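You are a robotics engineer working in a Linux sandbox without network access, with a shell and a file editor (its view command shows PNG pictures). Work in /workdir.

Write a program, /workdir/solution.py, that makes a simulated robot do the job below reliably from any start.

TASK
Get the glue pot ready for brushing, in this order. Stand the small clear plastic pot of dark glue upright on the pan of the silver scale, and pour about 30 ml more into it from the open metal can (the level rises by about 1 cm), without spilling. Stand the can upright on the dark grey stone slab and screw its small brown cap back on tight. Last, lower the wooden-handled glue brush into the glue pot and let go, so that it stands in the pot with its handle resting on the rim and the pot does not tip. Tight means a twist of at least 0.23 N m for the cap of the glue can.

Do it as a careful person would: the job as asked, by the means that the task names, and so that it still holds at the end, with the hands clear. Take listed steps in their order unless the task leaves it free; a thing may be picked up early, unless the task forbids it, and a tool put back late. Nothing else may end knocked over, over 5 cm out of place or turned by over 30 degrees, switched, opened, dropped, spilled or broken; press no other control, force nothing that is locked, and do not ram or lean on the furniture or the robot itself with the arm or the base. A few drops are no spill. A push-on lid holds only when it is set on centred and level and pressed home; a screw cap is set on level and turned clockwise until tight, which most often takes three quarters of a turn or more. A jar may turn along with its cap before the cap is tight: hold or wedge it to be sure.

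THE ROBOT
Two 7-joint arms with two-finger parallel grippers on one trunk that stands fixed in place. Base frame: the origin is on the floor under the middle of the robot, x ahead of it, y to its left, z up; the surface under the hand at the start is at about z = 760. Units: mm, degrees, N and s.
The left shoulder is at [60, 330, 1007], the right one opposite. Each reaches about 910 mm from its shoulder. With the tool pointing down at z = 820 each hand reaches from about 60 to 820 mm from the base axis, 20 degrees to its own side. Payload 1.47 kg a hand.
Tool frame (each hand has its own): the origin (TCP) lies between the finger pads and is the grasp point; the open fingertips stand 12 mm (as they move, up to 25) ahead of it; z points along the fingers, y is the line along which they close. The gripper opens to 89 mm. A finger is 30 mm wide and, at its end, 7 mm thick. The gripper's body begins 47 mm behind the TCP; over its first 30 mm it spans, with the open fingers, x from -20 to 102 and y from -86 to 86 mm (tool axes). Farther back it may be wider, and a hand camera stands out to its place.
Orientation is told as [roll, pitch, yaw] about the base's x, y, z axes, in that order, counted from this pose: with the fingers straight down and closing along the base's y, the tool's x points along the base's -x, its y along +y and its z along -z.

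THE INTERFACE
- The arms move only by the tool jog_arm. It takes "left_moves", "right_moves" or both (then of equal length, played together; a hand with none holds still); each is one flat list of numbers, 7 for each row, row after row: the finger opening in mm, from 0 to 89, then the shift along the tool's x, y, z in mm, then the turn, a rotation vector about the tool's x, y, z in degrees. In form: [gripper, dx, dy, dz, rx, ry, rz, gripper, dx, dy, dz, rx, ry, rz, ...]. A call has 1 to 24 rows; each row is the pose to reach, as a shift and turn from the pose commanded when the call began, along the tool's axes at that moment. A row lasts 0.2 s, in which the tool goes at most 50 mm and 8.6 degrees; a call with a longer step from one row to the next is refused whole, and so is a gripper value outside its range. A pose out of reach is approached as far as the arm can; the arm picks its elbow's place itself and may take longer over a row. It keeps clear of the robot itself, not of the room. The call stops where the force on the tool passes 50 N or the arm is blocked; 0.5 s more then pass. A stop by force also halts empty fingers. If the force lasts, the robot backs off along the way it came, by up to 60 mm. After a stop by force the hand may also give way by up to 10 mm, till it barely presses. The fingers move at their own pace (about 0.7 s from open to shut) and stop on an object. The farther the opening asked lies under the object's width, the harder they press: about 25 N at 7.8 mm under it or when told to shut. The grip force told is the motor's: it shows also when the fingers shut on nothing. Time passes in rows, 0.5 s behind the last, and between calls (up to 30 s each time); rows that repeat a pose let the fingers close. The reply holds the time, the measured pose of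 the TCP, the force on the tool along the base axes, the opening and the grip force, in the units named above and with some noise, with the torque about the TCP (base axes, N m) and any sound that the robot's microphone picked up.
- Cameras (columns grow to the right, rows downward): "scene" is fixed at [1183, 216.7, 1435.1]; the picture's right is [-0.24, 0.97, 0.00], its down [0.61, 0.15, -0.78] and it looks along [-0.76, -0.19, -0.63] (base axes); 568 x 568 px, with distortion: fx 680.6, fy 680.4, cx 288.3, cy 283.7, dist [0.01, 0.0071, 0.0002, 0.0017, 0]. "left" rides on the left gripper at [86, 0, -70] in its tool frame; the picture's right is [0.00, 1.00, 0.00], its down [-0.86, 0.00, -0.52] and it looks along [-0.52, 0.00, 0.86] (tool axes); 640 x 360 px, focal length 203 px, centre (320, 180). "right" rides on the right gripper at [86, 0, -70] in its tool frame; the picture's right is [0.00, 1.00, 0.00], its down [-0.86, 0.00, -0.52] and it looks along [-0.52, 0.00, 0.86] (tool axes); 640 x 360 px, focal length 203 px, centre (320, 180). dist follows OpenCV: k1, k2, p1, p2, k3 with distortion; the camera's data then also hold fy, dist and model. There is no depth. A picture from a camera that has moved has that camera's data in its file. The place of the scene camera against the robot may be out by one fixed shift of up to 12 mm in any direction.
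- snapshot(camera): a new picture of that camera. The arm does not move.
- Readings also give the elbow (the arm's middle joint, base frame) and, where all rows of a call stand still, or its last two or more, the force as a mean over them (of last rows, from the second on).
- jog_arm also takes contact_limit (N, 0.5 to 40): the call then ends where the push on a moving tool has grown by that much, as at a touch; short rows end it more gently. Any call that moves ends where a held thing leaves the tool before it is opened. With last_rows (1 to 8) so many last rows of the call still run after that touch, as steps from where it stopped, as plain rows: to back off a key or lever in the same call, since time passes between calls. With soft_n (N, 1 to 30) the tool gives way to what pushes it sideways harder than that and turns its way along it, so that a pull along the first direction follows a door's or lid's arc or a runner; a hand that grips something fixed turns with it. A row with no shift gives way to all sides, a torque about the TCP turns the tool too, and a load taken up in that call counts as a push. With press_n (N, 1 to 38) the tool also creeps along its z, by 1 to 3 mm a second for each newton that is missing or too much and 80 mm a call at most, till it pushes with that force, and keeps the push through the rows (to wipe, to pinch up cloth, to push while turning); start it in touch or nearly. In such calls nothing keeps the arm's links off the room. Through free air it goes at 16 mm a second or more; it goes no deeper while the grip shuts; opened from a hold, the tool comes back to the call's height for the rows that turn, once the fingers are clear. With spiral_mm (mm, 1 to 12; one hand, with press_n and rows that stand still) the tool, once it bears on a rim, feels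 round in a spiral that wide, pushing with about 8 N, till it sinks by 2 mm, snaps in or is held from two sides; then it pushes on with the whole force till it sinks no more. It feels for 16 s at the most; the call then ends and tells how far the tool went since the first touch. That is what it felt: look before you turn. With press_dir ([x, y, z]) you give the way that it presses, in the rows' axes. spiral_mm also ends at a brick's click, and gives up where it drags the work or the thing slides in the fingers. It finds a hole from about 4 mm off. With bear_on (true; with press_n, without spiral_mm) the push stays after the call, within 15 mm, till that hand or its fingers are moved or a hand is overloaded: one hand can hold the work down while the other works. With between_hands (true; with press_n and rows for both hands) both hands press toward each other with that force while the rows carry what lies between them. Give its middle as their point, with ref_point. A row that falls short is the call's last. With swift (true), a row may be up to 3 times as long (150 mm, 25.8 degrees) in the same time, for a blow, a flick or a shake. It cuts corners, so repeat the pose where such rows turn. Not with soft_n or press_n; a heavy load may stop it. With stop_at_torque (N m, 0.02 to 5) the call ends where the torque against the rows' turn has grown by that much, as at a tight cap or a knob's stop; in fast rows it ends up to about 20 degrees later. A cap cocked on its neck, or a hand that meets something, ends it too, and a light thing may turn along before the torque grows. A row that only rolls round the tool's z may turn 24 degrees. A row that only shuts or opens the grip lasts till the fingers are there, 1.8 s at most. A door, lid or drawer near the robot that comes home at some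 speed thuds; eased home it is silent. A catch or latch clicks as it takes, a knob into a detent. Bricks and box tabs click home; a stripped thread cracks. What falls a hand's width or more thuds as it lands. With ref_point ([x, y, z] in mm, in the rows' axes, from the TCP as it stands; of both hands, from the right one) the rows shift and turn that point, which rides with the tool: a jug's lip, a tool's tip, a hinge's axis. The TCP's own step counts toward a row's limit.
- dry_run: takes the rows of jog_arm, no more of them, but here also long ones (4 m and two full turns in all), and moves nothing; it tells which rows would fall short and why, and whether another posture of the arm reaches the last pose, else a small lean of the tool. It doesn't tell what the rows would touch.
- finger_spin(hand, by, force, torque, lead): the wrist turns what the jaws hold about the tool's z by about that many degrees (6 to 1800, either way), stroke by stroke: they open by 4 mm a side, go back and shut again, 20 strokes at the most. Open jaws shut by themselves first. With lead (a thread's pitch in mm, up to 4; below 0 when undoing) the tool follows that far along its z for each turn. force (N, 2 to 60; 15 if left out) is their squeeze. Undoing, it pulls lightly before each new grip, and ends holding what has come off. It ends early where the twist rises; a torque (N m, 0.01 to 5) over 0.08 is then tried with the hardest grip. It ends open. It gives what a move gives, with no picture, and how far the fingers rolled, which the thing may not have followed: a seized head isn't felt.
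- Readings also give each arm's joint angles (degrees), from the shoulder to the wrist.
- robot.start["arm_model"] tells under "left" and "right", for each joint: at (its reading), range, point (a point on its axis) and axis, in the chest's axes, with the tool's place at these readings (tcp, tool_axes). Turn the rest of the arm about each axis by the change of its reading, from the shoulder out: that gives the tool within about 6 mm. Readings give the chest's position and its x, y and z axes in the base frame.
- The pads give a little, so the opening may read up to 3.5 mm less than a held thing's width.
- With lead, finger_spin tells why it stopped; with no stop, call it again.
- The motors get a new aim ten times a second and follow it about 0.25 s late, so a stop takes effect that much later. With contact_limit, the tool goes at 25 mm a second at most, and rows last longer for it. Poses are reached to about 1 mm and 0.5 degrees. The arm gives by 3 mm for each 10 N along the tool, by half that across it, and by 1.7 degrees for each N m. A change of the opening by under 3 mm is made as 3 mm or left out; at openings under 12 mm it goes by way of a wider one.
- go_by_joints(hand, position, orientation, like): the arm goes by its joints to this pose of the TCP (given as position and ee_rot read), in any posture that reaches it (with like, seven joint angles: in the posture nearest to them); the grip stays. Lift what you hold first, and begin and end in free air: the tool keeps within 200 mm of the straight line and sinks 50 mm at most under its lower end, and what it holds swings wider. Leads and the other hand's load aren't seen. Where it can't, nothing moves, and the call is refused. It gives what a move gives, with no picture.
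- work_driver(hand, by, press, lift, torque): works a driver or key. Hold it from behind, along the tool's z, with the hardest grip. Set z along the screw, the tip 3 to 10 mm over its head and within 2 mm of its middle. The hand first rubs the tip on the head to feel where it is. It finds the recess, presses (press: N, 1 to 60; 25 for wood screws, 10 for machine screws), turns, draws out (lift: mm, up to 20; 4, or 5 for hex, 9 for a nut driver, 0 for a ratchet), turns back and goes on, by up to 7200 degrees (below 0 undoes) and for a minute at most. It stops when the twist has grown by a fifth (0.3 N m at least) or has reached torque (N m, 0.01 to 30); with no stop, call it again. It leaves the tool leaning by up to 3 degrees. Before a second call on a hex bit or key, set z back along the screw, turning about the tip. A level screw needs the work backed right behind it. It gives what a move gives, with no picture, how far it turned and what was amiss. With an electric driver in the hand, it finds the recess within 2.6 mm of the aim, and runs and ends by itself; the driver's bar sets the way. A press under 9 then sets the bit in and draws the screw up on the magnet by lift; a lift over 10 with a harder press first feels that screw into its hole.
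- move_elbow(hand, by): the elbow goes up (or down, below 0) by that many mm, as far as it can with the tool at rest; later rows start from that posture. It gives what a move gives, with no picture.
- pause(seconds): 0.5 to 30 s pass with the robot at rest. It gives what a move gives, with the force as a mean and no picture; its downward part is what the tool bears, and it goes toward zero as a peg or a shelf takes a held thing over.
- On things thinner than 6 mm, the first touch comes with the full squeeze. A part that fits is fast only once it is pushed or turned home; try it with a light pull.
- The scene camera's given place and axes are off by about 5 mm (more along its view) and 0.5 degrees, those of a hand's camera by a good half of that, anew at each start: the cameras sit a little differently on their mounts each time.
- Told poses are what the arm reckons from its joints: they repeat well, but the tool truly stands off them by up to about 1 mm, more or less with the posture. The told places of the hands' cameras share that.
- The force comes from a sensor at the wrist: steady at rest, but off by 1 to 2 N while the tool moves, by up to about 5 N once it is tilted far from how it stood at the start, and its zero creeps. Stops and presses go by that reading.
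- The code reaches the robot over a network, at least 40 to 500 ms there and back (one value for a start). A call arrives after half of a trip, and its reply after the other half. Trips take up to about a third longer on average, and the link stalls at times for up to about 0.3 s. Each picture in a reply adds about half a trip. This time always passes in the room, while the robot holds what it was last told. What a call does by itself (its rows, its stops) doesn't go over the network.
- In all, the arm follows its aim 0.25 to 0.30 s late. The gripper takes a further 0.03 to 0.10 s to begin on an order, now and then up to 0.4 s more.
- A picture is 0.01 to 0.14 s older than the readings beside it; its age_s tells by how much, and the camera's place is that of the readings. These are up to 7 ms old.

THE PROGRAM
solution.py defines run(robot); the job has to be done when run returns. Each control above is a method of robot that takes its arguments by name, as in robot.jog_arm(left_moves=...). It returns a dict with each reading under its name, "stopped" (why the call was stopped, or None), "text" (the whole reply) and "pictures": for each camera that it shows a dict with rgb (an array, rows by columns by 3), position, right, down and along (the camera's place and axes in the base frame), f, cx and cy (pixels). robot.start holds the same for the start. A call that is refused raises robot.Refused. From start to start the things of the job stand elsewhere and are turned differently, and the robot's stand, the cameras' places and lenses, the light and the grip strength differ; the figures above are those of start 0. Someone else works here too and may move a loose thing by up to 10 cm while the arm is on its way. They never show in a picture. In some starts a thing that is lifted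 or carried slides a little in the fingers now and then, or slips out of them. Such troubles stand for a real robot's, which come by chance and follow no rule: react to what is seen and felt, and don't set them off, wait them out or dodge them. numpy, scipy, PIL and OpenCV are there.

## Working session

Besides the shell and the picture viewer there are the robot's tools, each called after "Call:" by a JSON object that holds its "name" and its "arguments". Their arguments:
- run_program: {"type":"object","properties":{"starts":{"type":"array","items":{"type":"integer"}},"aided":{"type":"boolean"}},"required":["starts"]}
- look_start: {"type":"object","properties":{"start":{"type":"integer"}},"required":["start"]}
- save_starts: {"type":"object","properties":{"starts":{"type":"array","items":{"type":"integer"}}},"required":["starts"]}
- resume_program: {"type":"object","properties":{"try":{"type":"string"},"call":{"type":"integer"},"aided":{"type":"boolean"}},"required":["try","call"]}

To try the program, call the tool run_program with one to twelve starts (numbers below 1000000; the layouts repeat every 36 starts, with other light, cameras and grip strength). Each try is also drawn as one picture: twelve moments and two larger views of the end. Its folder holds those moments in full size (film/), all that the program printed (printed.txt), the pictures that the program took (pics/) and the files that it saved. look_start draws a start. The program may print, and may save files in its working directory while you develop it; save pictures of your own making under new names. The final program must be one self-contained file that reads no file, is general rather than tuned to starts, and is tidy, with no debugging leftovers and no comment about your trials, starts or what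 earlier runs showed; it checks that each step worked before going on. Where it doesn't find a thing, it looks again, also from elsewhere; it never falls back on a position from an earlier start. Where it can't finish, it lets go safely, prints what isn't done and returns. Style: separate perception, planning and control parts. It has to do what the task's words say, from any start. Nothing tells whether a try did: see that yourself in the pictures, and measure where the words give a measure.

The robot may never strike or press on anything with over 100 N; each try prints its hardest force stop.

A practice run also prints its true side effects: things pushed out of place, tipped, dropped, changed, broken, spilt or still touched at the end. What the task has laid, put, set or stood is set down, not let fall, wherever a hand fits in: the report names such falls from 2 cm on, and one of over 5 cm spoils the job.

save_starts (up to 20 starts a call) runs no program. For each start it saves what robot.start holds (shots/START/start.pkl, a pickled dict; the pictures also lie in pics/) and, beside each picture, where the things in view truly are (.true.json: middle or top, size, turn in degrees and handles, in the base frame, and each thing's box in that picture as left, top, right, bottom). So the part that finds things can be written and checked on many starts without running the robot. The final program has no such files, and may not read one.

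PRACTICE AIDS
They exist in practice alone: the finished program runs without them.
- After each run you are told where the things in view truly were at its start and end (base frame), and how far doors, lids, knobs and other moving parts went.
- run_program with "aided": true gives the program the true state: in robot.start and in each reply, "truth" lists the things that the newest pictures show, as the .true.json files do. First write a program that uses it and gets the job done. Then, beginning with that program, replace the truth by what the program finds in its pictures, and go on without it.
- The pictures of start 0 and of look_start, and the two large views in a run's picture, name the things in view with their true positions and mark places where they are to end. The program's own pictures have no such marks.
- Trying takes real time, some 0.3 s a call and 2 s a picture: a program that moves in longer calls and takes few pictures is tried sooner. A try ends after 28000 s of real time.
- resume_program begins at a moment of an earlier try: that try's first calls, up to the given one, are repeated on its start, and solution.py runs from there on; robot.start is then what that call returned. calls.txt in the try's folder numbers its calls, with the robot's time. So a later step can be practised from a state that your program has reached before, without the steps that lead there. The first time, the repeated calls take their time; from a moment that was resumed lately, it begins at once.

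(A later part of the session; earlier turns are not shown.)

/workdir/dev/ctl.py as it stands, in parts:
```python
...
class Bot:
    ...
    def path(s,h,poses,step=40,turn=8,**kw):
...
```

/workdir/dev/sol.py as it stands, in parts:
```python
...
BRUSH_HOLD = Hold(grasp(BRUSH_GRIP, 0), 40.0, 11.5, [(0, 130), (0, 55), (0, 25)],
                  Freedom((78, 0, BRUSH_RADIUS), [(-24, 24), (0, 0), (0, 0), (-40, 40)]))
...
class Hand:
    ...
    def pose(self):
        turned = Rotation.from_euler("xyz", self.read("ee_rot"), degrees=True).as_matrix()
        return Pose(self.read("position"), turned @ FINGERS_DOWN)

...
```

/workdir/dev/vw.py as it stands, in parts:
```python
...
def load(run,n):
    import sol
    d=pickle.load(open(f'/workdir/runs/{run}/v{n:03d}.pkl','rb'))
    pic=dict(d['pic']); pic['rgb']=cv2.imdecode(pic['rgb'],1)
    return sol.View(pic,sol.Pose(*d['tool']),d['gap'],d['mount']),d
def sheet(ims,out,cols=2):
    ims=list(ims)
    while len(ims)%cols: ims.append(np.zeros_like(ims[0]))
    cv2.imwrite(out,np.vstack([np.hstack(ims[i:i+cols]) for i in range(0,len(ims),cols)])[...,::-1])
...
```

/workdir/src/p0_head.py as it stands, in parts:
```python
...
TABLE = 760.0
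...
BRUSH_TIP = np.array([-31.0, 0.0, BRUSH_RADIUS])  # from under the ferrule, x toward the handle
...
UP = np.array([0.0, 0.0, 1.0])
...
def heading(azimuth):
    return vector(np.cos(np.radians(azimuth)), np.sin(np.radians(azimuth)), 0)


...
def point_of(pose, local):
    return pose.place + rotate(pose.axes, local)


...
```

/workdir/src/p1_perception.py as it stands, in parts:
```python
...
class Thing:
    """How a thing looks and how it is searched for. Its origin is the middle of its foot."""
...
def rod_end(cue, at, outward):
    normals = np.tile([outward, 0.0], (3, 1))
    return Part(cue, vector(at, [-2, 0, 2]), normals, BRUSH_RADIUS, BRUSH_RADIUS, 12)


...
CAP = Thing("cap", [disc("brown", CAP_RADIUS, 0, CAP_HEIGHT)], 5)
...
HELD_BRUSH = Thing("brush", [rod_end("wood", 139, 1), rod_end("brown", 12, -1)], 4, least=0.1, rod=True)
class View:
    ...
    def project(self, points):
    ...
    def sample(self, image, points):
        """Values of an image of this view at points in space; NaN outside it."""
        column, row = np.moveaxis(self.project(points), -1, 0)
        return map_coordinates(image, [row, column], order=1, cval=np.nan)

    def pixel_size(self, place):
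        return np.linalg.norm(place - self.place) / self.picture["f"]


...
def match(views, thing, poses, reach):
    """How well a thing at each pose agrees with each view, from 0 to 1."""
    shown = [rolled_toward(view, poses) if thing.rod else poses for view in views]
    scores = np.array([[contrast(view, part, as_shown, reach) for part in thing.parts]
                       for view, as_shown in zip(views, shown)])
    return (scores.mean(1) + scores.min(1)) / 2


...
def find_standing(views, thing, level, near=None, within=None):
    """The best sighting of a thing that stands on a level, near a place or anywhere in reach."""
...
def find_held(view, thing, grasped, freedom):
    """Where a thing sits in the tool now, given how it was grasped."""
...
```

```bash
cd /workdir && cat dev/build.sh dev/tail.py dev/mock.py dev/mockall.sh dev/events.sh dev/vw.py; nproc; free -g
```

```text
# usage: build.sh [skip|full|final]
cd /workdir/src; python - "$1" <<'PY'
import sys,glob
s="\n\n\n".join(open(f).read().strip("\n") for f in sorted(glob.glob("p*.py")))+"\n"
open("/workdir/dev/sol.py","w").write(s)
m=sys.argv[1]
if m in("skip","full"): open("/workdir/solution.py","w").write(s+f"\nSKIP_POUR = {m=='skip'}\n"+open("/workdir/dev/tail.py").read())
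if m=="final": open("/workdir/solution.py","w").write(s)
PY


# ---------------- development tail (not part of the final program) ----------------
import pickle as _pk, time as _tm, traceback as _tb
np.set_printoptions(precision=1, suppress=True, linewidth=220)
_T, _N, _t0 = {}, [0], _tm.time()
_NAMES = {"glue pot": "glue pot", "can": "refill can of glue", "capped can": "refill can of glue", "cap": "cap of the glue can",
          "brush": "glue brush", "brush handle": "glue brush", "slab": "granite slab_top", "scale": "glue scale pan_top"}
_MID = {"glue pot": (0, 0, 31), "can": (0, 0, 83), "capped can": (0, 0, 83), "cap": (0, 0, 7.5), "brush": (54, 0, 5.5), "brush handle": (54, 0, 5.5), "slab": (0, 0, 30), "scale": (18, 0, 18)}
def _note(o):
    t = o.get("truth") or []
    for x in (t if isinstance(t, list) else t.get("things", [])):
        _T[x["name"] + ("_top" if "top" in x else "")] = x
def _err(thing, pose):
    t = _T.get(_NAMES.get(thing.name))
    mid = point_of(pose, _MID.get(thing.name, (0, 0, 0)))
    return f"{thing.name} at {mid}" + ("" if t is None else f" err {mid - np.array(t.get('centre', t.get('top')))} true tilt {t.get('tilt')} yaw {t.get('yaw')}")
def _wrap(owner, name, after):
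    f = owner[name] if isinstance(owner, dict) else getattr(owner, name)
    def g(*a, **k):
        r = f(*a, **k); after(r, *a, **k); return r
    owner.__setitem__(name, g) if isinstance(owner, dict) else setattr(owner, name, g)
class _Spy:
    def __init__(s, robot): s.r, s.start, s.Refused, s.n = robot, robot.start, robot.Refused, 0; _note(robot.start)
    def __getattr__(s, name):
        def call(**k):
            o = getattr(s.r, name)(**k); s.n += 1; _note(o); s.last = o
            if name != "snapshot":
                h = k.get("hand") or ("right" if "right_moves" in k else "left")
                opt = {a: b for a, b in k.items() if a in ("contact_limit", "press_n", "stop_at_torque")}
                snd = [l for l in o["text"].splitlines() if "sound" in l or "microph" in l]
                print(f"  {s.n:3d} t{o['t']:.0f} {name[:3]} {h[0]} {np.array(o[h + '_position'])} q{np.round(o[h + '_joint angles']).astype(int)} F{np.array(o[h + '_contact_force'])} Tz {o['left_ft_torque'][2]},{o['right_ft_torque'][2]} gap {o[h + '_finger_gap']}/{o[h + '_gripper_force']} {opt or ''} {(o['stopped'] or '')[:110]} {snd or ''}")
            return o
        return call
def _looked(v, hand):
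    _N[0] = hand.robot.n
    pic = dict(v.picture); pic["rgb"] = cv2.imencode(".png", v.picture["rgb"])[1]
    _pk.dump(dict(pic=pic, tool=tuple(v.tool), gap=v.gap, mount=hand.mount, truth=dict(_T), side=hand.side), open(f"v{_N[0]:03d}.pkl", "wb"))
_wrap(Hand, "look", _looked)
_G = globals()
_wrap(_G, "find_standing", lambda r, views, thing, level, near=None, within=None: thing is BUTTON or (r.score < 0.2 and within == 120) or print(f"   v{_N[0]} n{len(views)} L{level:.0f} w{within} {_err(thing, r.pose)} az {azimuth_of(r.pose.axes[:, 0]):.0f} score {r.score:.2f}"))
_wrap(_G, "find_held", lambda r, view, thing, g, fr: print(f"   v{_N[0]} HELD {_err(thing, composed(view.tool, r.pose))} moved {rotate(inverse(g.axes), g.place) - rotate(inverse(r.pose.axes), r.pose.place)} pivot {turn_between(g.axes, r.pose.axes)} score {r.score:.2f}"))
_wrap(_G, "find_leaning", lambda r, views, *a: print(f"   v{_N[0]} LEAN {_err(HANDLE, r.pose)} score {r.score:.2f}"))
_wrap(_G, "best_route", lambda r, *a, **k: print(f"   route {list(r.way)[-1]} room {r.room:.0f} q{np.round(list(r.postures.values())[0]).astype(int)}"))
_wrap(_G, "read_display", lambda r, *a: print(f"   v{_N[0]} DISPLAY {r} real {_tm.time() - _t0:.0f}"))
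_wrap(Job, "take_can", lambda r, *a: print("   WEIGHT", r[0], "az", r[1].azimuth, "brink", Dosing(r[0]).brink))
_wrap(Job, "next_step", lambda r, *a: print("STEP", r and r.__name__, f"real {_tm.time() - _t0:.0f}"))
_wrap(Dosing, "note", lambda r, s, *a: print("   POUR", a, "brink", s.brink))
if SKIP_POUR:
    def _dose(self, tipped, dosing):
        self.left.note_pose(); self.left.play([carrying(tipped(75), self.left.in_tool)], step=15, spin=3); self.left.check_load(35, 15); self.weigh_pot(); self.poured = DOSE
    Job.dose = _dose
_run = run
def run(robot):
    _run(_Spy(robot)); print(f"real {_tm.time() - _t0:.0f}")
"""Kinematic stand-in for the simulator: checks planning and clearances on all layouts."""
import sys,pickle,json,glob,time; sys.path.insert(0,'/workdir/dev')
import numpy as np; np.set_printoptions(precision=0,suppress=True,linewidth=220)
import sol; from sol import *
def truth(s):
    T={}
    for f in sorted(glob.glob(f'/workdir/shots/{s}/pics/*.true.json')):
        t=json.load(open(f)); t=t if isinstance(t,list) else t['things']
        for x in t: T[x['name']+('_top' if 'top' in x else '')]=x
    c=lambda k: np.array(T[k].get('centre') or T[k]['top'],float)[:2]
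    P=lambda xy,yaw=0: standing([*xy,yaw],TABLE)
    return {POT:P(c('glue pot')),CAN:P(c('refill can of glue')),CAP:P(c('cap of the glue can')),SLAB:P(c('granite slab_top'),T['granite slab_top']['yaw']),
            SCALE:P(c('glue scale pan_top')-[18,0]),BRUSH:P(c('glue brush')-[54,0])}
class Mock:
    class Refused(Exception): pass
    def __init__(s,n):
        s.start=pickle.load(open(f'/workdir/shots/{n}/start.pkl','rb')); s.W=truth(n); s.log={}; s.tag='start'; s.t=0; s.strokes=0
        s.H={h:Hand(None,h,dict(s.start),[]) for h in('left','right')}
        s.q={h:np.array(s.start[h+'_joint angles']) for h in s.H}; s.gap={h:89. for h in s.H}; s.width={h:0 for h in s.H}
        s.cmd={h:s.pose(h) for h in s.H}
    def pose(s,h): t=s.H[h].arm.forward(s.q[h][None])[0]; return Pose(t.place[0],t.axes[0])
    def check(s,h):
        (a,ra),(b,rb)=(s.H[k].arm.balls(s.q[k][None],s.gap[k]) for k in('left','right'))
        d=(np.linalg.norm(a[0][:,None]-b[0],axis=-1)-ra[:,None]-rb).min()
        c,r=(a,ra) if h=='left' else (b,rb); arm=s.H[h].arm
        tab=(c[0,:,2]-r-TABLE)[r>=20].min(); mg=np.minimum(s.q[h]-arm.low,arm.high-s.q[h]).min()
        e=s.log.setdefault(s.tag,[999,999,999]); e[:]=np.minimum(e,[d,tab,mg])
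    def reply(s,stopped=None):
        o={'stopped':stopped}
        for h in s.H:
            p=s.pose(h); o|={h+'_position':p.place,h+'_ee_rot':Rotation.from_matrix(p.axes@FINGERS_DOWN).as_euler('xyz',degrees=True),h+'_finger_gap':s.gap[h],h+'_joint angles':s.q[h],h+'_mean force':[0,0,-4.25*(s.gap[h]<86)],h+'_ft_torque':[0,0,(0.3 if h=='right' else -0.3)*(s.strokes==6)]}
        return o
    def pause(s,seconds): s.t+=seconds; return s.reply()
    def go_by_joints(s,hand,position,orientation,like):
        g=Pose(np.array(position),Rotation.from_euler('xyz',orientation,degrees=True).as_matrix()@FINGERS_DOWN); q0=s.q[hand]
        q1=s.H[hand].arm.solve(g,np.array([like]),10)[0][0]
        for f in np.linspace(0,1,20): s.q[hand]=q0+f*(q1-q0); s.check(hand)
        s.cmd[hand]=g; s.t+=1+np.abs(q1-q0).max()/30; return s.reply()
    def jog_arm(s,left_moves=None,right_moves=None,**opt):
        h='left' if left_moves else 'right'; rows=np.reshape(left_moves or right_moves,(-1,7)); c=s.cmd[h]
        st=np.diff(np.vstack([np.zeros(7),rows]),axis=0); assert len(rows)<=24 and np.linalg.norm(st[:,1:4],axis=1).max()<=50
        for r in rows:
            s.cmd[h]=composed(c,Pose(r[1:4],Rotation.from_rotvec(r[4:],degrees=True).as_matrix()))
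            s.gap[h]=max(r[0],s.width[h]); s.q[h]=s.H[h].arm.solve(s.cmd[h],s.q[h][None],6)[0][0]; s.check(h)
        s.strokes+='stop_at_torque' in opt; s.t+=0.2*len(rows)+0.8
        return s.reply()
M=None
Hand.look=lambda s:None; Hand.calibrate_camera=lambda s:None; Hand.check_load=lambda s,*a:None; Job.confirm=lambda s,t:None
Job.refind=lambda s,thing,hand,known,tol:known
def _lower(s,pose,force,depth=10): s.play([carrying(pose,s.in_tool)],step=4); return 0.
Hand.lower_onto=_lower
_shut=Hand.shut_on
def shut(s,thing,hold): M.width[s.side]=hold.width; _shut(s,thing,hold)
Hand.shut_on=shut
_grip=Hand.grip
def grip(s,o):
    if o>0 and M.strokes in(0,6): M.width[s.side]=0
    _grip(s,o)
Hand.grip=grip
def sight(s,thing,search):
    s.vantages,v=itertools.tee(s.vantages); next(v); return s.bench[CAN] if thing is CAPPED_CAN else s.bench[POT]
Job.sight=sight
def find(s,thing): s.sight(thing,None) if s.bench.get(POT) else None; s.bench.setdefault(thing,M.W[thing])
Job.find=find
_G=[106]
def weigh(s): _G[0]+=6; return _G[0]
Job.weigh_pot=weigh
def dose(s,tipped,dosing):
    s.left.note_pose()
    for t in (80,95,108,100): s.left.play([carrying(tipped(t),s.left.in_tool)],step=15,spin=2.7)
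    s.poured=DOSE
Job.dose=dose
_ns=Job.next_step
def ns(s):
    r=_ns(s); M.tag=r.__name__ if r else 'end'; return r
Job.next_step=ns
_br=sol.best_route; rooms=[]
def br(*a,**k): r=_br(*a,**k); rooms.append((sys._getframe(1).f_code.co_name[5:],r.room)); return r
sol.best_route=br
_pc=sol.plan_can
def pc(*a): r=_pc(*a); rooms.append(('az',r[1].azimuth)); return r
sol.plan_can=pc
if __name__=='__main__':
  warnings.simplefilter('ignore')
  for n in eval(sys.argv[1]):
    M=Mock(n); rooms.clear(); t0=time.time(); run(M)
    print(n,f't{M.t:.0f}',' '.join(f'{k[-5:]}{np.array(v)}' for k,v in M.log.items() if k not in('start','end')),'|',' '.join(f'{k} {r:.0f}' for k,r in rooms if k!='rest' or r<30),f'{time.time()-t0:.0f}s',flush=True)
cd /workdir; OMP_NUM_THREADS=1 python dev/mock.py "range(0,36,2)" > /tmp/m0.txt 2>&1 &
OMP_NUM_THREADS=1 python dev/mock.py "range(1,36,2)" > /tmp/m1.txt 2>&1; wait; cat /tmp/m0.txt /tmp/m1.txt | grep -v "^Done"
# events.sh PREFIX : setbacks and the like
for r in /workdir/runs/$1*; do echo "== $(basename $r)"; grep -B1 "^Setback\|^While\|left the tool" $r/printed.txt | grep -v "^--" | cut -c1-175 | head -${2:-12}; grep "WEIGHT\|POUR" $r/printed.txt | sed 's/np.float64//; s/\(\.[0-9]\)[0-9]*/\1/g; s/ POUR//' | tr -s ' ' | tr '\n' ' '; echo; done
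import sys,pickle,cv2,numpy as np
sys.path.insert(0,'/workdir/dev')
def load(run,n):
    import sol
    d=pickle.load(open(f'/workdir/runs/{run}/v{n:03d}.pkl','rb'))
    pic=dict(d['pic']); pic['rgb']=cv2.imdecode(pic['rgb'],1)
    return sol.View(pic,sol.Pose(*d['tool']),d['gap'],d['mount']),d
def sheet(ims,out,cols=2):
    ims=list(ims)
    while len(ims)%cols: ims.append(np.zeros_like(ims[0]))
    cv2.imwrite(out,np.vstack([np.hstack(ims[i:i+cols]) for i in range(0,len(ims),cols)])[...,::-1])
if __name__=='__main__':
    run=sys.argv[1]
    ims=[]
    for n in sys.argv[2:]:
        d=pickle.load(open(f'/workdir/runs/{run}/v{int(n):03d}.pkl','rb')); im=cv2.imdecode(d['pic']['rgb'],1).copy()
        cv2.putText(im,n,(5,20),0,0.7,(255,0,255),2); ims.append(im)
    sheet(ims,'/tmp/s.png')
2
               total        used        free      shared  buff/cache   available
Mem:               3           0           3           0           0           3
Swap:              0           0           0
```

```bash
cd /workdir && ls runs | tail -20; grep -n "Setback\|left the tool\|STEP" runs/017_start2/printed.txt | cut -c1-200; n=$(grep -n "left the tool" runs/017_start2/printed.txt | head -1 | cut -d: -f1); sed -n "$((n-14)),$((n+24))p" runs/017_start2/printed.txt | cut -c1-230
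```

```text
005_start0
006_start0
007_start0
007_start1
008_start0
009_start0
010_start0
011_start0
012_start0
013_start14
014_start14
015_start0
016_start1
016_start15
017_start2
017_start3
017_start4
017_start5
017_start6
017_start7
11:STEP stand_pot real 13
39:STEP top_up real 58
53:   42 t53 jog l [502.2 -79.7 980.2] q[   0   17   59  127 -118   61  133] F[ 0.7 -0.4 -0.6] Tz 0.08,-0.01 gap 24.3/2.6  stopped in row 6 (left hand): the held thing left the tool; the commanded pos
54:Setback: the can has left the fingers.
66:STEP top_up real 116
70:Setback: the left hand didn't get there: it fell short.
81:STEP top_up real 140
157:STEP cap_can real 462
234:STEP stand_brush real 650
251:  193 t296 jog r [486.5 -55.6 831.7] q[ 86  30 -58 117  34  50  19] F[0.5 0.5 0. ] Tz 0.03,0.0 gap 0.0/17.7  stopped in row 10 (right hand): the held thing left the tool; the commanded pose is now
252:Setback: the brush has left the fingers.
266:STEP stand_brush real 703
309:STEP None real 783
STEP top_up real 58
   route leave room 37 q[  0 -16  59 135 -93  41 128]
   30 t38 go_ l [ 419.6  -65.3 1049.6] q[  2 -14  57 135 -94  42 127] F[ 0.5 -0.1 -0.4] Tz 0.03,-0.01 gap 89.0/0.0   
   31 t40 jog l [419.9 -65.2 910. ] q[   6   21   62  138 -118   75  143] F[ 0.4 -0.2 -0.3] Tz 0.03,-0.01 gap 89.0/0.1   
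   v32 n1 L760 w48 can at [512.3 -81.9 843. ] err [-0.7  0.1  0. ] true tilt 0 yaw -48.0 az 0 score 0.86
   33 t41 jog l [458.3 -73.2 862.3] q[  11   33   52  133 -128   79  144] F[ 0.4  0.1 -0.6] Tz 0.0,0.0 gap 89.0/0.1   
   v34 n1 L760 w48 can at [510.7 -81.8 843. ] err [-2.3  0.2  0. ] true tilt 0 yaw -48.0 az 0 score 0.99
   35 t42 jog l [456.8 -73.7 841.2] q[  14   37   50  132 -130   82  146] F[ 0.7  0.1 -0.7] Tz -0.02,0.0 gap 89.0/0.0   
   36 t45 jog l [506.2 -80.7 840.5] q[  12   40   47  126 -134   77  143] F[ 0.4 -0.1 -0.7] Tz 0.03,0.0 gap 89.0/0.1 {'contact_limit': 5}  
   37 t46 pau l [505.9 -80.8 840.7] q[  12   40   47  126 -134   77  143] F[ 0.4 -0.1 -0.6] Tz 0.02,0.0 gap 89.0/0.0   
   38 t48 jog l [506.  -80.8 840.7] q[  12   40   47  126 -134   77  143] F[ 0.4  0.  -0.7] Tz 0.04,0.0 gap 86.1/22.1   
   39 t49 jog l [506.  -80.7 869.9] q[  10   35   49  127 -131   74  141] F[ 0.6 -0.2 -4.5] Tz 0.03,0.0 gap 86.1/22.0   
   v40 HELD can at [514.7 -82.9 870.5] err [ 1.7  0.1 -1.5] true tilt 0 yaw -49.0 moved [-3.9  0.9  2.4] pivot [-0.   0.1 -0. ] score 0.78
   41 t51 pau l [506.  -80.9 869.8] q[  10   35   49  126 -131   74  141] F[ 0.4 -0.3 -4.5] Tz 0.03,0.0 gap 86.1/21.4   
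   42 t53 jog l [502.2 -79.7 980.2] q[   0   17   59  127 -118   61  133] F[ 0.7 -0.4 -0.6] Tz 0.08,-0.01 gap 24.3/2.6  stopped in row 6 (left hand): the held thing left the tool; the commanded pose is now the measured one 
Setback: the can has left the fingers.
   43 t54 jog l [502.1 -79.9 980.1] q[   0   17   59  127 -118   61  133] F[ 0.5 -0.2 -0.5] Tz 0.04,-0.01 gap 89.0/0.1   
   44 t56 jog l [435.6 -68.9 997.4] q[  -1    0   64  135 -107   54  136] F[ 0.7 -0.1 -0.7] Tz 0.02,0.0 gap 89.0/0.1   
   45 t56 jog l [ 435.1  -69.2 1050.4] q[ -1 -11  59 133 -97  43 128] F[ 0.6  0.  -0.8] Tz 0.0,0.0 gap 89.0/0.0   
   route enter room 46 q[-92 -56  52  98  51 109 150]
   46 t61 go_ l [ 480.2  249.7 1160. ] q[-90 -54  53  98  49 107 151] F[ 0.1 -0.1 -0.3] Tz 0.01,-0.01 gap 89.0/0.0   
   v48 n2 L760 wNone scale at [618.6 219.9 778. ] err [ 0.6 -0.1  0. ] true tilt None yaw -90.0 az 0 score 0.92
   v48 n2 L760 wNone slab at [714.4 -55.3 790. ] err [ 0.4 -0.3  1. ] true tilt None yaw 100.0 az 11 score 0.93
   v48 n2 L760 wNone glue pot at [621.4 206.4 791. ] err [ 11.4  -2.6 -18. ] true tilt 0 yaw 0.0 az 0 score 0.47
   v48 n2 L778 w120 glue pot at [611.1 209.  809. ] err [ 1.1 -0.   0. ] true tilt 0 yaw 0.0 az 0 score 0.74
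   v48 n2 L760 wNone can at [512.7 -78.1 843. ] err [1.7 1.9 0. ] true tilt 0 yaw -50.0 az 0 score 0.40
   v48 n2 L790 w120 can at [ 735.4 -152.1  873. ] err [224.4 -72.1  30. ] true tilt 0 yaw -50.0 az 0 score 0.41
STEP top_up real 116
   route leave room 41 q[  10   30   41   96 -121   41  116]
   49 t67 go_ l [ 644.  -127.3 1049.2] q[  10   30   40   96 -121   41  115] F[ 0.5 -0.1 -0.7] Tz 0.03,-0.01 gap 89.0/0.0   
   50 t68 jog l [ 643.3 -128.3  946.6] q[  13   38   37   98 -133   46  127] F[-0.2  0.5  8. ] Tz -0.04,-0.01 gap 89.0/0.1   
Setback: the left hand didn't get there: it fell short.
   51 t70 jog l [ 642.5 -125.1 1042.8] q[  11   30   39   97 -123   41  118] F[ 0.6  0.2 -0.9] Tz -0.02,-0.01 gap 89.0/0.0   
While clearing the hands: the left hand didn't get there: it fell short.
   route enter room 45 q[-93 -56  52  97  51 109 149]
   52 t74 go_ l [ 479.8  249.7 1159.5] q[-90 -55  52  98  49 107 150] F[ 0.1 -0.3 -0.3] Tz 0.01,-0.01 gap 89.0/0.1   
   v54 n2 L760 wNone scale at [618.3 219.9 778. ] err [ 0.3 -0.1  0. ] true tilt None yaw -90.0 az 0 score 0.91
   v54 n2 L760 wNone slab at [713.8 -55.6 790. ] err [-0.2 -0.6  1. ] true tilt None yaw 100.0 az 11 score 0.93
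   v54 n2 L760 wNone glue pot at [620.8 207.2 791. ] err [ 10.8  -1.8 -18. ] true tilt 0 yaw 0.0 az 0 score 0.46
```

```bash
cd /workdir && for s in 6 7; do n=$(grep -n "left the tool" runs/017_start$s/printed.txt | head -1 | cut -d: -f1); sed -n "$((n-6)),$((n+3))p" runs/017_start$s/printed.txt | cut -c1-250; sed -n "$((n+3)),$((n+45))p" runs/017_start$s/printed.txt | grep " cap at" | head -3 | cut -c1-200; echo; done; grep -c "left the tool" runs/01[4-7]*/printed.txt
```

```text
   v94 n1 L760 w48 cap at [ 427.5 -230.3  767.5] err [-2.5 -0.3  0.5] true tilt 0 yaw 90.0 az 0 score 1.00
   95 t152 jog l [ 424.3 -227.8  815.2] q[  -5   79   79  109 -123   55   69] F[0.7 0.2 0. ] Tz -0.08,0.0 gap 54.9/0.0   
   96 t154 jog l [ 425.4 -226.8  790.2] q[  -4   82   77  108 -126   54   70] F[ 0.7  0.2 -0.5] Tz -0.08,0.0 gap 54.9/0.1 {'contact_limit': 5}  
   97 t155 jog l [ 425.1 -226.8  790.2] q[  -4   82   77  108 -126   54   70] F[ 0.6  0.2 -0.4] Tz -0.08,0.0 gap 36.9/27.8   
   98 t156 jog l [ 425.  -226.9  809.8] q[  -5   80   79  108 -124   55   69] F[ 0.5  0.4 -0.2] Tz -0.07,0.0 gap 36.9/11.9   
   99 t158 jog l [ 430.3 -224.6  835.3] q[  -6   78   81  109 -120   55   67] F[ 0.6 -0.4 -0.2] Tz -0.03,0.0 gap 36.9/28.1   
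  100 t160 jog l [459.3 -31.6 835.5] q[ -38   70   85  137 -124   61   85] F[ 0.8 -0.2  0.1] Tz -0.03,0.0 gap 0.0/22.4  stopped in row 10 (left hand): the held thing left the tool; the commanded pose is now the measured one 
Setback: the cap has left the fingers.
  101 t162 jog l [459.2 -31.5 835.4] q[ -37   70   85  137 -124   61   85] F[0.6 0.  0.2] Tz -0.04,0.0 gap 55.1/0.0   
  102 t163 jog l [418.5  -7.5 887. ] q[ -47   66   97  146 -114   64   84] F[0.5 0.2 0. ] Tz -0.05,0.0 gap 55.1/0.0   
   v107 n2 L760 wNone cap at [500.5 -58.4 767.5] err [ 6.5 -3.4  0.5] true tilt 180 yaw 110.0 az 0 score 0.51
   v107 n2 L778 w120 cap at [636.7 212.1 785.5] err [142.7 267.1  18.5] true tilt 180 yaw 110.0 az 0 score 0.34
   v111 n1 L760 w48 cap at [495.4 -52.9 767.5] err [1.4 2.1 0.5] true tilt 180 yaw 110.0 az 0 score 0.97

   v103 n1 L760 w48 cap at [ 481.  -229.8  767.5] err [1.  0.2 0.5] true tilt 0 yaw 90.0 az 0 score 1.00
  104 t171 jog l [ 477.8 -227.1  816. ] q[113  77 -71  97  94  30 -21] F[ 0.  -0.3  0. ] Tz 0.03,0.01 gap 54.8/0.0   
  105 t172 jog l [ 478.2 -227.3  790.9] q[112  80 -70  95  97  28 -22] F[-0.1 -0.2  0.5] Tz 0.03,0.0 gap 54.8/0.0 {'contact_limit': 5}  
  106 t174 jog l [ 478.  -227.3  790.8] q[112  80 -70  95  97  28 -22] F[-0.3 -0.1  0.7] Tz 0.03,0.01 gap 37.0/27.7   
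  107 t176 jog l [ 477.7 -227.4  811.4] q[112  78 -71  96  94  29 -21] F[-0.2 -0.4 -0.1] Tz 0.04,0.01 gap 37.0/27.6   
  108 t177 jog l [ 476.5 -229.4  842. ] q[113  75 -73  97  90  31 -20] F[-0.4 -0.1  0. ] Tz 0.02,0.0 gap 37.0/27.5   
  109 t181 jog l [562.   97.1 840.9] q[109  69 -78 129 109  31 -41] F[-0.3 -0.2  0.1] Tz 0.03,0.01 gap 0.0/16.9  stopped in row 18 (left hand): the held thing left the tool; the commanded pose is now the measured one 
Setback: the cap has left the fingers.
  110 t182 jog l [562.1  97.2 841.1] q[109  69 -78 129 109  31 -41] F[ 0.1 -0.5  0.2] Tz 0.04,0.01 gap 55.1/0.1   
  111 t184 jog l [515.1 101.9 892.9] q[122  63 -88 138  98  30 -35] F[0.3 0.1 0.2] Tz -0.01,0.01 gap 55.1/0.1   
   v116 n2 L760 wNone cap at [612.1  54.4 767.5] err [ 2.1 -1.6  0.5] true tilt 180 yaw 54.0 az 0 score 0.42
   v116 n2 L778 w120 cap at [685.2 201.3 785.5] err [ 75.2 145.3  18.5] true tilt 180 yaw 54.0 az 0 score 0.31
   v120 n1 L760 w48 cap at [610.4  55.9 767.5] err [ 0.4 -0.1  0.5] true tilt 180 yaw 54.0 az 0 score 1.00

runs/014_start14/printed.txt:0
runs/015_start0/printed.txt:1
runs/016_start1/printed.txt:0
runs/016_start15/printed.txt:1
runs/017_start2/printed.txt:2
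runs/017_start3/printed.txt:0
runs/017_start4/printed.txt:0
runs/017_start5/printed.txt:1
runs/017_start6/printed.txt:2
runs/017_start7/printed.txt:1
```

```bash
cd /workdir && cat > /tmp/crop.py <<'E'
import sys; sys.path.insert(0,'/workdir/dev')
from vw import *; import sol; from sol import *
ims=[]
for run,ns in (('017_start6',(88,89,92,94,106,107,111,113)),('017_start7',(97,98,101,103,115,116,120,122))):
    for n in ns:
        try: v,d=load(run,n)
        except Exception as e: print(run,n,e); ims.append(np.zeros((200,400,3),np.uint8)); continue
        c=np.array(d['truth']['cap of the glue can']['centre'],float)
        u=v.project(c); r=45/v.pixel_size(c)
        M=np.array([[100/r,0,100-u[0]*100/r],[0,100/r,100-u[1]*100/r]])
        a=cv2.warpAffine(v.picture['rgb'],M,(200,200),flags=cv2.INTER_CUBIC)
        b=cv2.warpAffine(np.nan_to_num(v.cues['brown']),M,(200,200))
        a=np.hstack([a,np.repeat((b*255).astype(np.uint8)[...,None],3,2)]); cv2.putText(a,str(n),(3,15),0,0.5,(0,0,255),1); ims.append(a)
sheet(ims,'/tmp/s.png',4)
E
ls runs/017_start6/v0[89]*.pkl runs/017_start7/v09*.pkl | xargs -n1 basename | tr '\n' ' '; python /tmp/crop.py
```

```text
v080.pkl v087.pkl v088.pkl v092.pkl v094.pkl v096.pkl v097.pkl 017_start6 89 [Errno 2] No such file or directory: '/workdir/runs/017_start6/v089.pkl'
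017_start7 98 [Errno 2] No such file or directory: '/workdir/runs/017_start7/v098.pkl'
```

View /tmp/s.png

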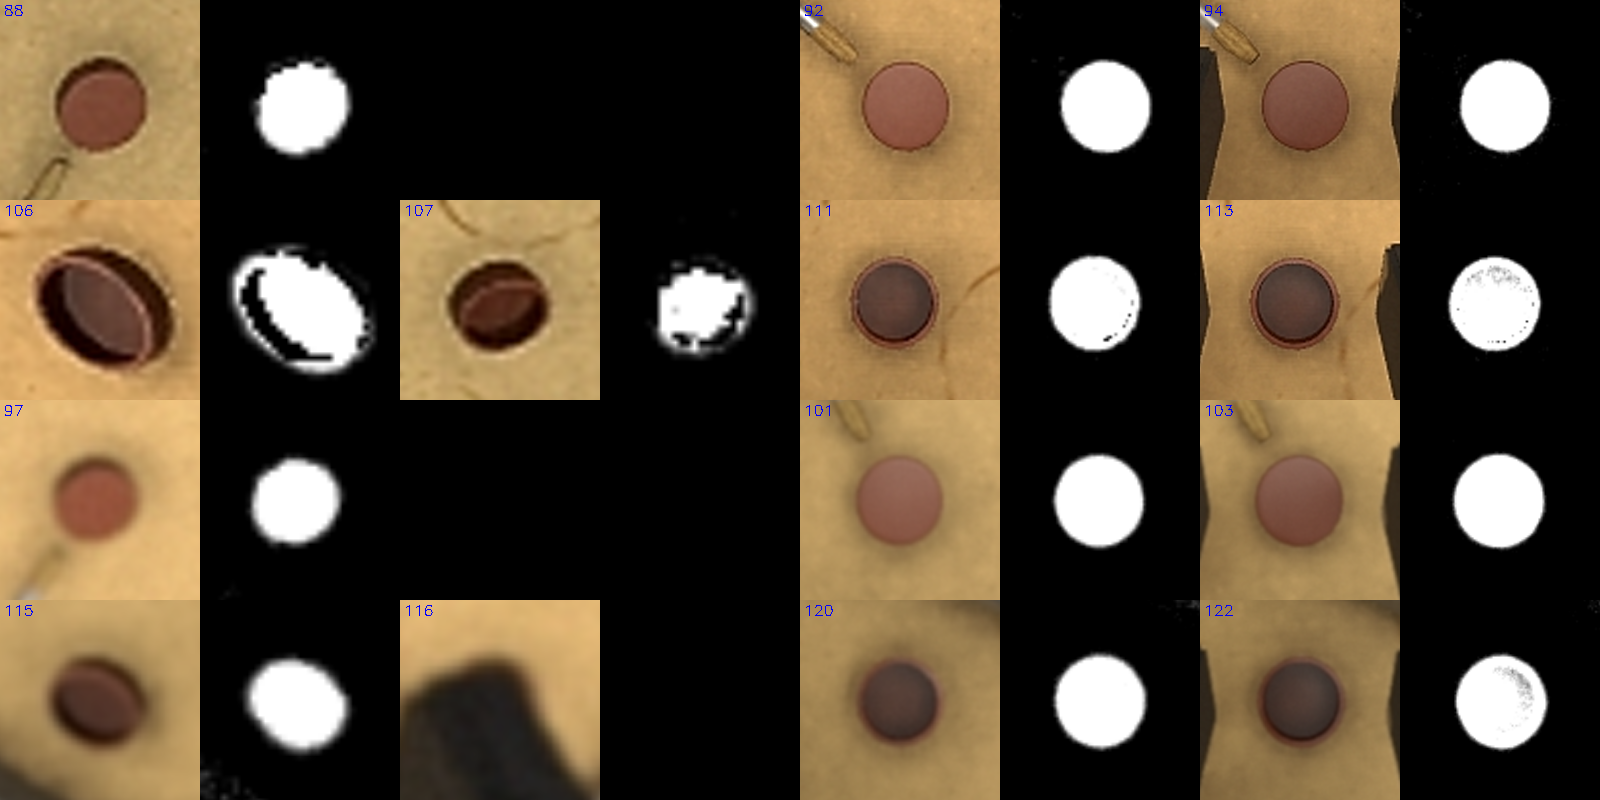

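```bash
cd /workdir && cat > /tmp/capf.py <<'E'
import sys,glob,re; sys.path.insert(0,'/workdir/dev')
from vw import *; import sol; from sol import *
np.set_printoptions(precision=2,suppress=True,linewidth=200)
for r in sorted(glob.glob('/workdir/runs/01[3-7]*')):
    run=r.split('/')[-1]; seen=0
    for l in open(r+'/printed.txt'):
        m=re.match(r'\s+v(\d+) n1 L760 w48 cap at',l)
        if not m: continue
        seen+=1
        if seen>4: break
        try: v,d=load(run,int(m[1]))
        except Exception as e: continue
        t=d['truth']['cap of the glue can']; s=find_standing([v],CAP,TABLE,np.array(t['centre'],float),20)
        R,G,B=np.moveaxis(np.log(v.rgb),-1,0)
        ring=lambda im,rad: np.nanmean(v.sample(im,s.pose.place+15*UP+rad*heading(np.arange(0,360,10.))))
        rs=[4,8,12,14,15.5,17,18,26]
        print(run,m[1],t['tilt'],'R',np.array([ring(R,x) for x in rs])-ring(R,26),'R-G',np.array([ring(R-G,x) for x in rs])-ring(R-G,26))
E
python /tmp/capf.py
```

```text
015_start0 173 0 R [-0.18 -0.19 -0.2  -0.2  -0.2  -0.28 -0.36  0.  ] R-G [0.18 0.19 0.2  0.2  0.21 0.23 0.22 0.  ]
015_start0 175 0 R [-0.25 -0.26 -0.26 -0.26 -0.26 -0.3  -0.43  0.  ] R-G [0.19 0.2  0.2  0.2  0.22 0.24 0.26 0.  ]
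016_start1 120 0 R [-0.17 -0.19 -0.19 -0.19 -0.2  -0.27 -0.28  0.  ] R-G [0.18 0.19 0.19 0.19 0.2  0.2  0.14 0.  ]
016_start1 122 0 R [-0.27 -0.28 -0.28 -0.28 -0.29 -0.35 -0.36  0.  ] R-G [0.2  0.2  0.2  0.21 0.21 0.22 0.16 0.  ]
016_start15 95 0 R [-0.18 -0.18 -0.18 -0.19 -0.19 -0.28 -0.34  0.  ] R-G [0.18 0.18 0.19 0.19 0.2  0.22 0.2  0.  ]
016_start15 97 0 R [-0.23 -0.23 -0.23 -0.23 -0.24 -0.29 -0.38  0.  ] R-G [0.18 0.18 0.19 0.19 0.2  0.22 0.2  0.  ]
017_start2 120 0 R [-0.18 -0.18 -0.18 -0.18 -0.19 -0.26 -0.34  0.  ] R-G [0.19 0.19 0.2  0.2  0.2  0.22 0.2  0.  ]
017_start2 122 0 R [-0.25 -0.26 -0.26 -0.26 -0.27 -0.31 -0.38  0.  ] R-G [0.18 0.19 0.2  0.2  0.21 0.23 0.21 0.  ]
017_start3 105 0 R [-0.16 -0.17 -0.17 -0.17 -0.19 -0.26 -0.25  0.  ] R-G [0.17 0.17 0.18 0.18 0.19 0.19 0.14 0.  ]
017_start3 107 0 R [-0.23 -0.22 -0.22 -0.22 -0.23 -0.3  -0.3   0.  ] R-G [0.17 0.17 0.18 0.19 0.2  0.22 0.15 0.  ]
017_start4 110 0 R [-0.18 -0.18 -0.19 -0.19 -0.2  -0.26 -0.25  0.  ] R-G [0.18 0.18 0.19 0.19 0.2  0.19 0.14 0.  ]
017_start4 112 0 R [-0.27 -0.27 -0.27 -0.27 -0.27 -0.33 -0.33  0.  ] R-G [0.21 0.21 0.21 0.21 0.22 0.23 0.16 0.  ]
017_start5 95 0 R [-0.18 -0.18 -0.19 -0.19 -0.2  -0.27 -0.28  0.  ] R-G [0.18 0.19 0.19 0.19 0.2  0.2  0.15 0.  ]
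017_start5 97 0 R [-0.24 -0.23 -0.22 -0.22 -0.23 -0.29 -0.31  0.  ] R-G [0.18 0.18 0.19 0.19 0.2  0.21 0.15 0.  ]
017_start6 92 0 R [-0.16 -0.17 -0.18 -0.18 -0.19 -0.28 -0.34  0.  ] R-G [0.19 0.2  0.2  0.21 0.21 0.24 0.22 0.  ]
017_start6 94 0 R [-0.23 -0.23 -0.22 -0.22 -0.23 -0.3  -0.39  0.  ] R-G [0.17 0.18 0.19 0.19 0.21 0.24 0.23 0.  ]
017_start6 111 180 R [-0.57 -0.64 -0.73 -0.77 -0.79 -0.34 -0.32  0.  ] R-G [0.11 0.08 0.07 0.15 0.39 0.17 0.16 0.  ]
017_start6 113 180 R [-0.6  -0.65 -0.77 -0.79 -1.01 -0.31 -0.4   0.  ] R-G [0.09 0.06 0.03 0.06 0.52 0.18 0.22 0.  ]
017_start7 101 0 R [-0.18 -0.19 -0.2  -0.2  -0.21 -0.25 -0.23  0.  ] R-G [0.19 0.2  0.2  0.21 0.21 0.19 0.13 0.  ]
017_start7 103 0 R [-0.27 -0.27 -0.27 -0.27 -0.28 -0.33 -0.3   0.  ] R-G [0.2  0.2  0.21 0.21 0.22 0.22 0.14 0.  ]
017_start7 120 180 R [-0.59 -0.63 -0.74 -0.75 -0.58 -0.33 -0.23  0.  ] R-G [0.1  0.09 0.07 0.13 0.2  0.16 0.11 0.  ]
017_start7 122 180 R [-0.58 -0.66 -0.79 -0.85 -0.74 -0.38 -0.28  0.  ] R-G [0.06 0.04 0.01 0.09 0.26 0.19 0.12 0.  ]
```

```bash
cd /workdir && grep "HELD brush" runs/01[4-7]*/printed.txt | sed 's/runs.//; s/.printed.txt//; s/at \[[^]]*\]//' | cut -c1-190; python - <<'E'
import sys; sys.path.insert(0,'/workdir/dev')
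from vw import *
import glob,re
l=[x for x in open('/workdir/runs/017_start3/printed.txt') if 'HELD brush' in x][0]
v,d=load('017_start3',int(l.split()[0][1:])); print(d['truth']['glue brush'])
E
```

```text
015_start0:   v273 HELD brush  err [2.3 1.5 8.7] true tilt 150 yaw 131.0 moved [-21.3  -0.    0. ] pivot [-0.  13.7  0. ] score 0.06
015_start0:   v322 HELD brush  err [-7.  -6.6  2.1] true tilt 150 yaw 125.0 moved [-9.8 -0.   0. ] pivot [-0. 23.  0.] score 0.12
015_start0:   v349 HELD brush  err [-4.7 -6.1  4.5] true tilt 151 yaw 124.0 moved [-13.8  -0.    0. ] pivot [-0. 23.  0.] score 0.27
015_start0:   v353 HELD brush  err [-1.4 -3.4 -1.2] true tilt 152 yaw 140.0 moved [-6.2 -0.   0. ] pivot [-0.   1.1  0. ] score 0.63
016_start1:   v193 HELD brush  err [-0.1  0.7  6.3] true tilt 151 yaw 137.0 moved [-7.2 -0.  -0. ] pivot [-0.   2.5  0. ] score 0.73
016_start1:   v197 HELD brush  err [-0.6 -0.5  0.9] true tilt 142 yaw 116.0 moved [0. 0. 0.] pivot [ 0.  -0.2  0. ] score 0.54
017_start2:   v217 HELD brush  err [0.8 0.3 4.4] true tilt 154 yaw 122.0 moved [ 1.9  0.  -0.1] pivot [ 0.  -7.6  0. ] score 0.65
017_start2:   v221 HELD brush  err [-2.6 -0.7  1.8] true tilt 139 yaw 142.0 moved [ 2.2  0.  -0.1] pivot [ 0.  -4.2  0. ] score 0.55
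017_start3:   v181 HELD brush  err [-1.6 -0.5 -0. ] true tilt 150 yaw 130.0 moved [-3.6 -0.  -0.1] pivot [-0.   1.5  0. ] score 0.64
017_start3:   v185 HELD brush  err [ 3.5 15.3  9.7] true tilt 142 yaw 149.0 moved [-4.8 -0.   5.3] pivot [  0.  -27.8   0. ] score 0.55
017_start3:   v214 HELD brush  err [-1.  -0.   0.2] true tilt 150 yaw 142.0 moved [-4.2 -0.  -0.1] pivot [-0.   1.5  0. ] score 0.61
017_start3:   v218 HELD brush  err [-1. -1.  0.] true tilt 142 yaw 129.0 moved [-4.2 -0.  -0.1] pivot [-0.   2.1  0. ] score 0.64
017_start4:   v185 HELD brush  err [-0.5 -0.7  0.2] true tilt 150 yaw 132.0 moved [-2.7 -0.  -0.1] pivot [-0.   1.5  0. ] score 0.69
017_start4:   v189 HELD brush  err [ 0.3 -0.9  0.1] true tilt 142 yaw 158.0 moved [-1.8 -0.  -0. ] pivot [-0.   1.4  0. ] score 0.64
017_start5:   v192 HELD brush  err [-2.4  1.2  0.8] true tilt 150 yaw 123.0 moved [-2. -0. -0.] pivot [-0.   0.9  0. ] score 0.51
017_start5:   v196 HELD brush  err [-1.   1.1  1. ] true tilt 141 yaw 106.0 moved [-2. -0. -0.] pivot [-0.   0.4  0. ] score 0.51
{'name': 'glue brush', 'centre': [613.0, 179.0, 978.0], 'size': [12.0, 11.0, 170.0], 'yaw': 130.0, 'tilt': 150, 'foot_top_z': [901.0, 1054.0]}
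```

```bash
cd /workdir && cat > /tmp/hb.py <<'E'
import sys,glob,re; sys.path.insert(0,'/workdir/dev')
from vw import *; import sol; from sol import *
ims=[]
for r in sorted(glob.glob('/workdir/runs/01[5-7]*')):
    run=r.split('/')[-1]
    for l in open(r+'/printed.txt'):
        m=re.match(r'\s+v(\d+) HELD brush',l)
        if not m: continue
        v,d=load(run,int(m[1]))
        cr=lambda im: im[90:345,300:340]
        g=lambda c: np.repeat((np.nan_to_num(cr(v.cues[c]),nan=0.3)*255).astype(np.uint8)[...,None],3,2)
        a=np.hstack([cr(v.picture['rgb']),g('wood'),g('grey')])
        a=cv2.resize(a,None,fx=1.6,fy=1.6); cv2.putText(a,run[-2:]+' '+m[1],(3,15),0,0.5,(0,0,255),1); ims.append(a)
sheet(ims,'/tmp/s.png',8)
E
python /tmp/hb.py
```

```text
(no output)
```

View /tmp/s.png

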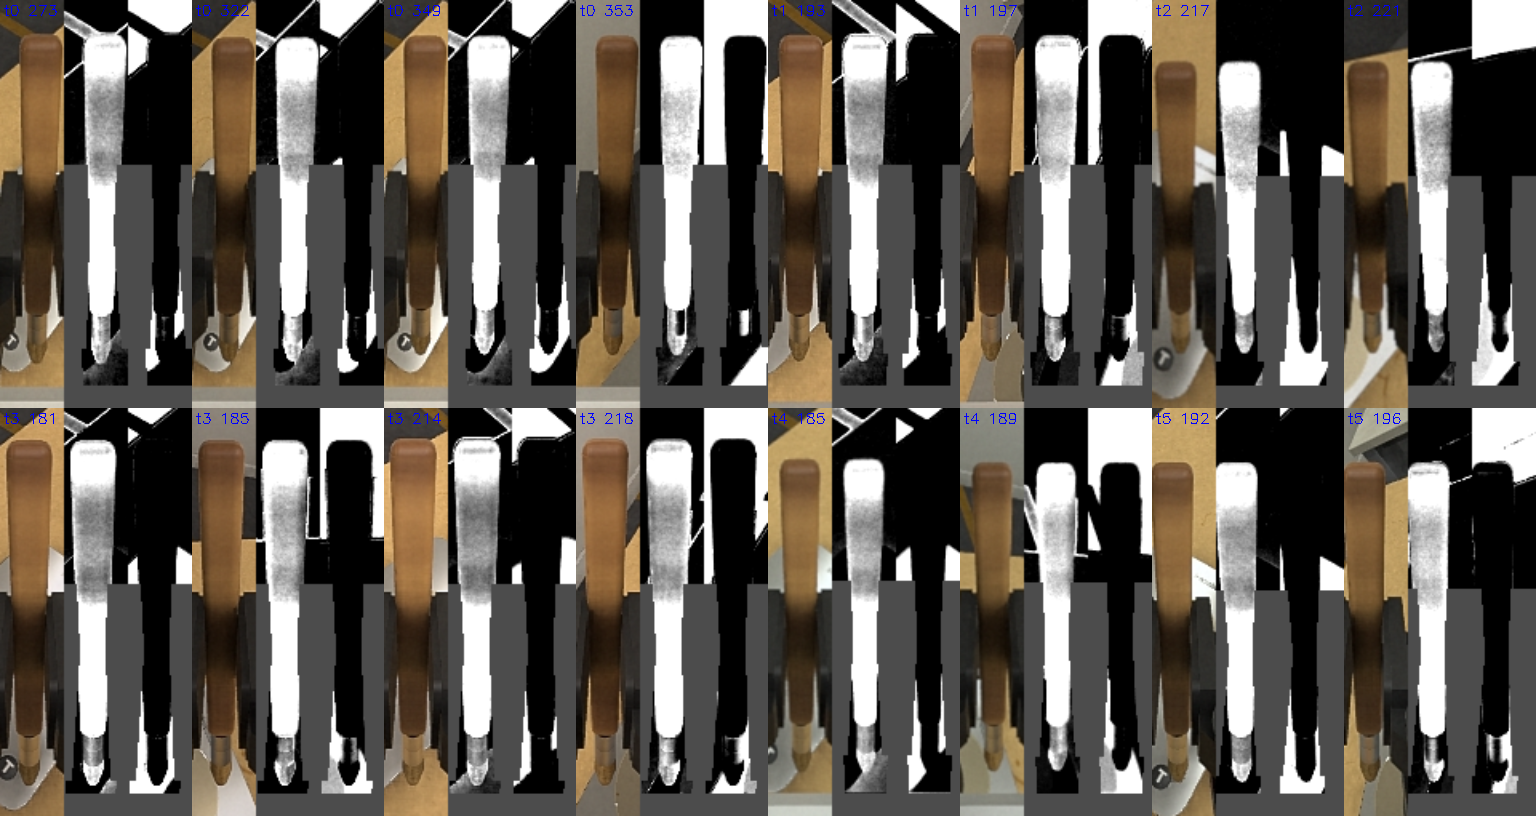

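```bash
cd /workdir && cat > /tmp/hb2.py <<'E'
import sys,glob,re; sys.path.insert(0,'/workdir/dev')
from vw import *; import sol; from sol import *
np.set_printoptions(precision=1,suppress=True,linewidth=200)
models={'old':HELD_BRUSH,
 'w3':Thing("brush",[rod_end("wood",139,1),rod_end("wood",12,-1),rod_end("wood",-30,-1)],4,rod=True),
 'w3b':Thing("brush",[rod_end("wood",139,1),rod_end("wood",12,-1),rod_end("brown",12,-1),rod_end("wood",-30,-1)],4,rod=True),
 'wb':Thing("brush",[rod_end("wood",139,1),rod_end("wood",12,-1),rod_end("brown",12,-1)],4,rod=True)}
for r in sorted(glob.glob('/workdir/runs/01[5-7]*')):
    run=r.split('/')[-1]
    for l in open(r+'/printed.txt'):
        m=re.match(r'\s+v(\d+) HELD brush',l)
        if not m: continue
        v,d=load(run,int(m[1])); out=''
        for k,th in models.items():
            s=find_held(v,th,BRUSH_HOLD.in_tool,BRUSH_HOLD.freedom)
            tip=point_of(s.pose,BRUSH_TIP)-point_of(BRUSH_HOLD.in_tool,BRUSH_TIP)
            out+=f" | {k} tip {tip[0]:5.1f} {tip[2]:5.1f} s {s.score:.2f}"
        print(run[-2:],m[1],out)
E
python /tmp/hb2.py
```

```text
t0 273  | old tip   2.2   0.9 s 0.60 | w3 tip   1.8  -3.1 s 0.41 | w3b tip   1.7  -3.3 s 0.38 | wb tip   1.7  -4.0 s 0.40
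t0 322  | old tip   0.3  -2.3 s 0.51 | w3 tip   0.3  -1.0 s 0.41 | w3b tip   0.3  -1.3 s 0.36 | wb tip   0.3  -2.3 s 0.32
t0 349  | old tip   1.5   2.7 s 0.54 | w3 tip   1.1   2.1 s 0.44 | w3b tip   1.2   2.2 s 0.42 | wb tip   1.3   1.9 s 0.38
t0 353  | old tip  28.3  52.4 s 0.52 | w3 tip   0.9   1.8 s 0.63 | w3b tip   1.6   2.0 s 0.48 | wb tip   1.1   2.7 s 0.49
t1 193  | old tip   1.4   0.6 s 0.63 | w3 tip   0.2   0.1 s 0.38 | w3b tip   0.3   0.4 s 0.41 | wb tip   0.3   0.4 s 0.40
t1 197  | old tip   0.0   0.4 s 0.54 | w3 tip  -0.2   0.1 s 0.58 | w3b tip   0.0   0.3 s 0.51 | wb tip   0.0   0.2 s 0.50
t2 217  | old tip   1.9  14.4 s 0.65 | w3 tip  -0.8   6.7 s 0.52 | w3b tip  -0.7   7.0 s 0.38 | wb tip  -0.8   6.0 s 0.29
t2 221  | old tip  -0.4   7.9 s 0.55 | w3 tip  -0.8   7.1 s 0.48 | w3b tip  -0.7   7.1 s 0.47 | wb tip  -0.6   7.0 s 0.53
t3 181  | old tip   3.1  -2.8 s 0.64 | w3 tip   2.7  -4.4 s 0.21 | w3b tip   3.0  -3.9 s 0.55 | wb tip   3.1  -3.8 s 0.52
t3 185  | old tip  29.1  50.9 s 0.55 | w3 tip   2.7  -3.9 s 0.59 | w3b tip   2.9  -3.7 s 0.60 | wb tip   3.1  -4.3 s 0.59
t3 214  | old tip   3.7  -2.8 s 0.61 | w3 tip   3.6  -4.2 s 0.54 | w3b tip   3.6  -3.9 s 0.55 | wb tip   3.6  -3.9 s 0.57
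t3 218  | old tip   3.5  -3.9 s 0.64 | w3 tip   3.3  -4.1 s 0.56 | w3b tip   3.4  -3.9 s 0.57 | wb tip   3.5  -4.0 s 0.55
t4 185  | old tip   2.2  -2.8 s 0.69 | w3 tip   2.0  -3.6 s 0.40 | w3b tip   2.0  -3.6 s 0.41 | wb tip   2.0  -4.3 s 0.48
t4 189  | old tip   1.3  -2.7 s 0.64 | w3 tip   0.8  -3.0 s 0.51 | w3b tip   0.7  -3.0 s 0.49 | wb tip   1.2  -3.5 s 0.49
t5 192  | old tip   1.7  -1.7 s 0.51 | w3 tip   1.3  -2.8 s 0.60 | w3b tip   1.7  -2.3 s 0.53 | wb tip   1.7  -2.3 s 0.51
t5 196  | old tip   1.9  -0.7 s 0.51 | w3 tip   1.4  -2.8 s 0.71 | w3b tip   1.6  -2.6 s 0.51 | wb tip   1.6  -3.1 s 0.48
```

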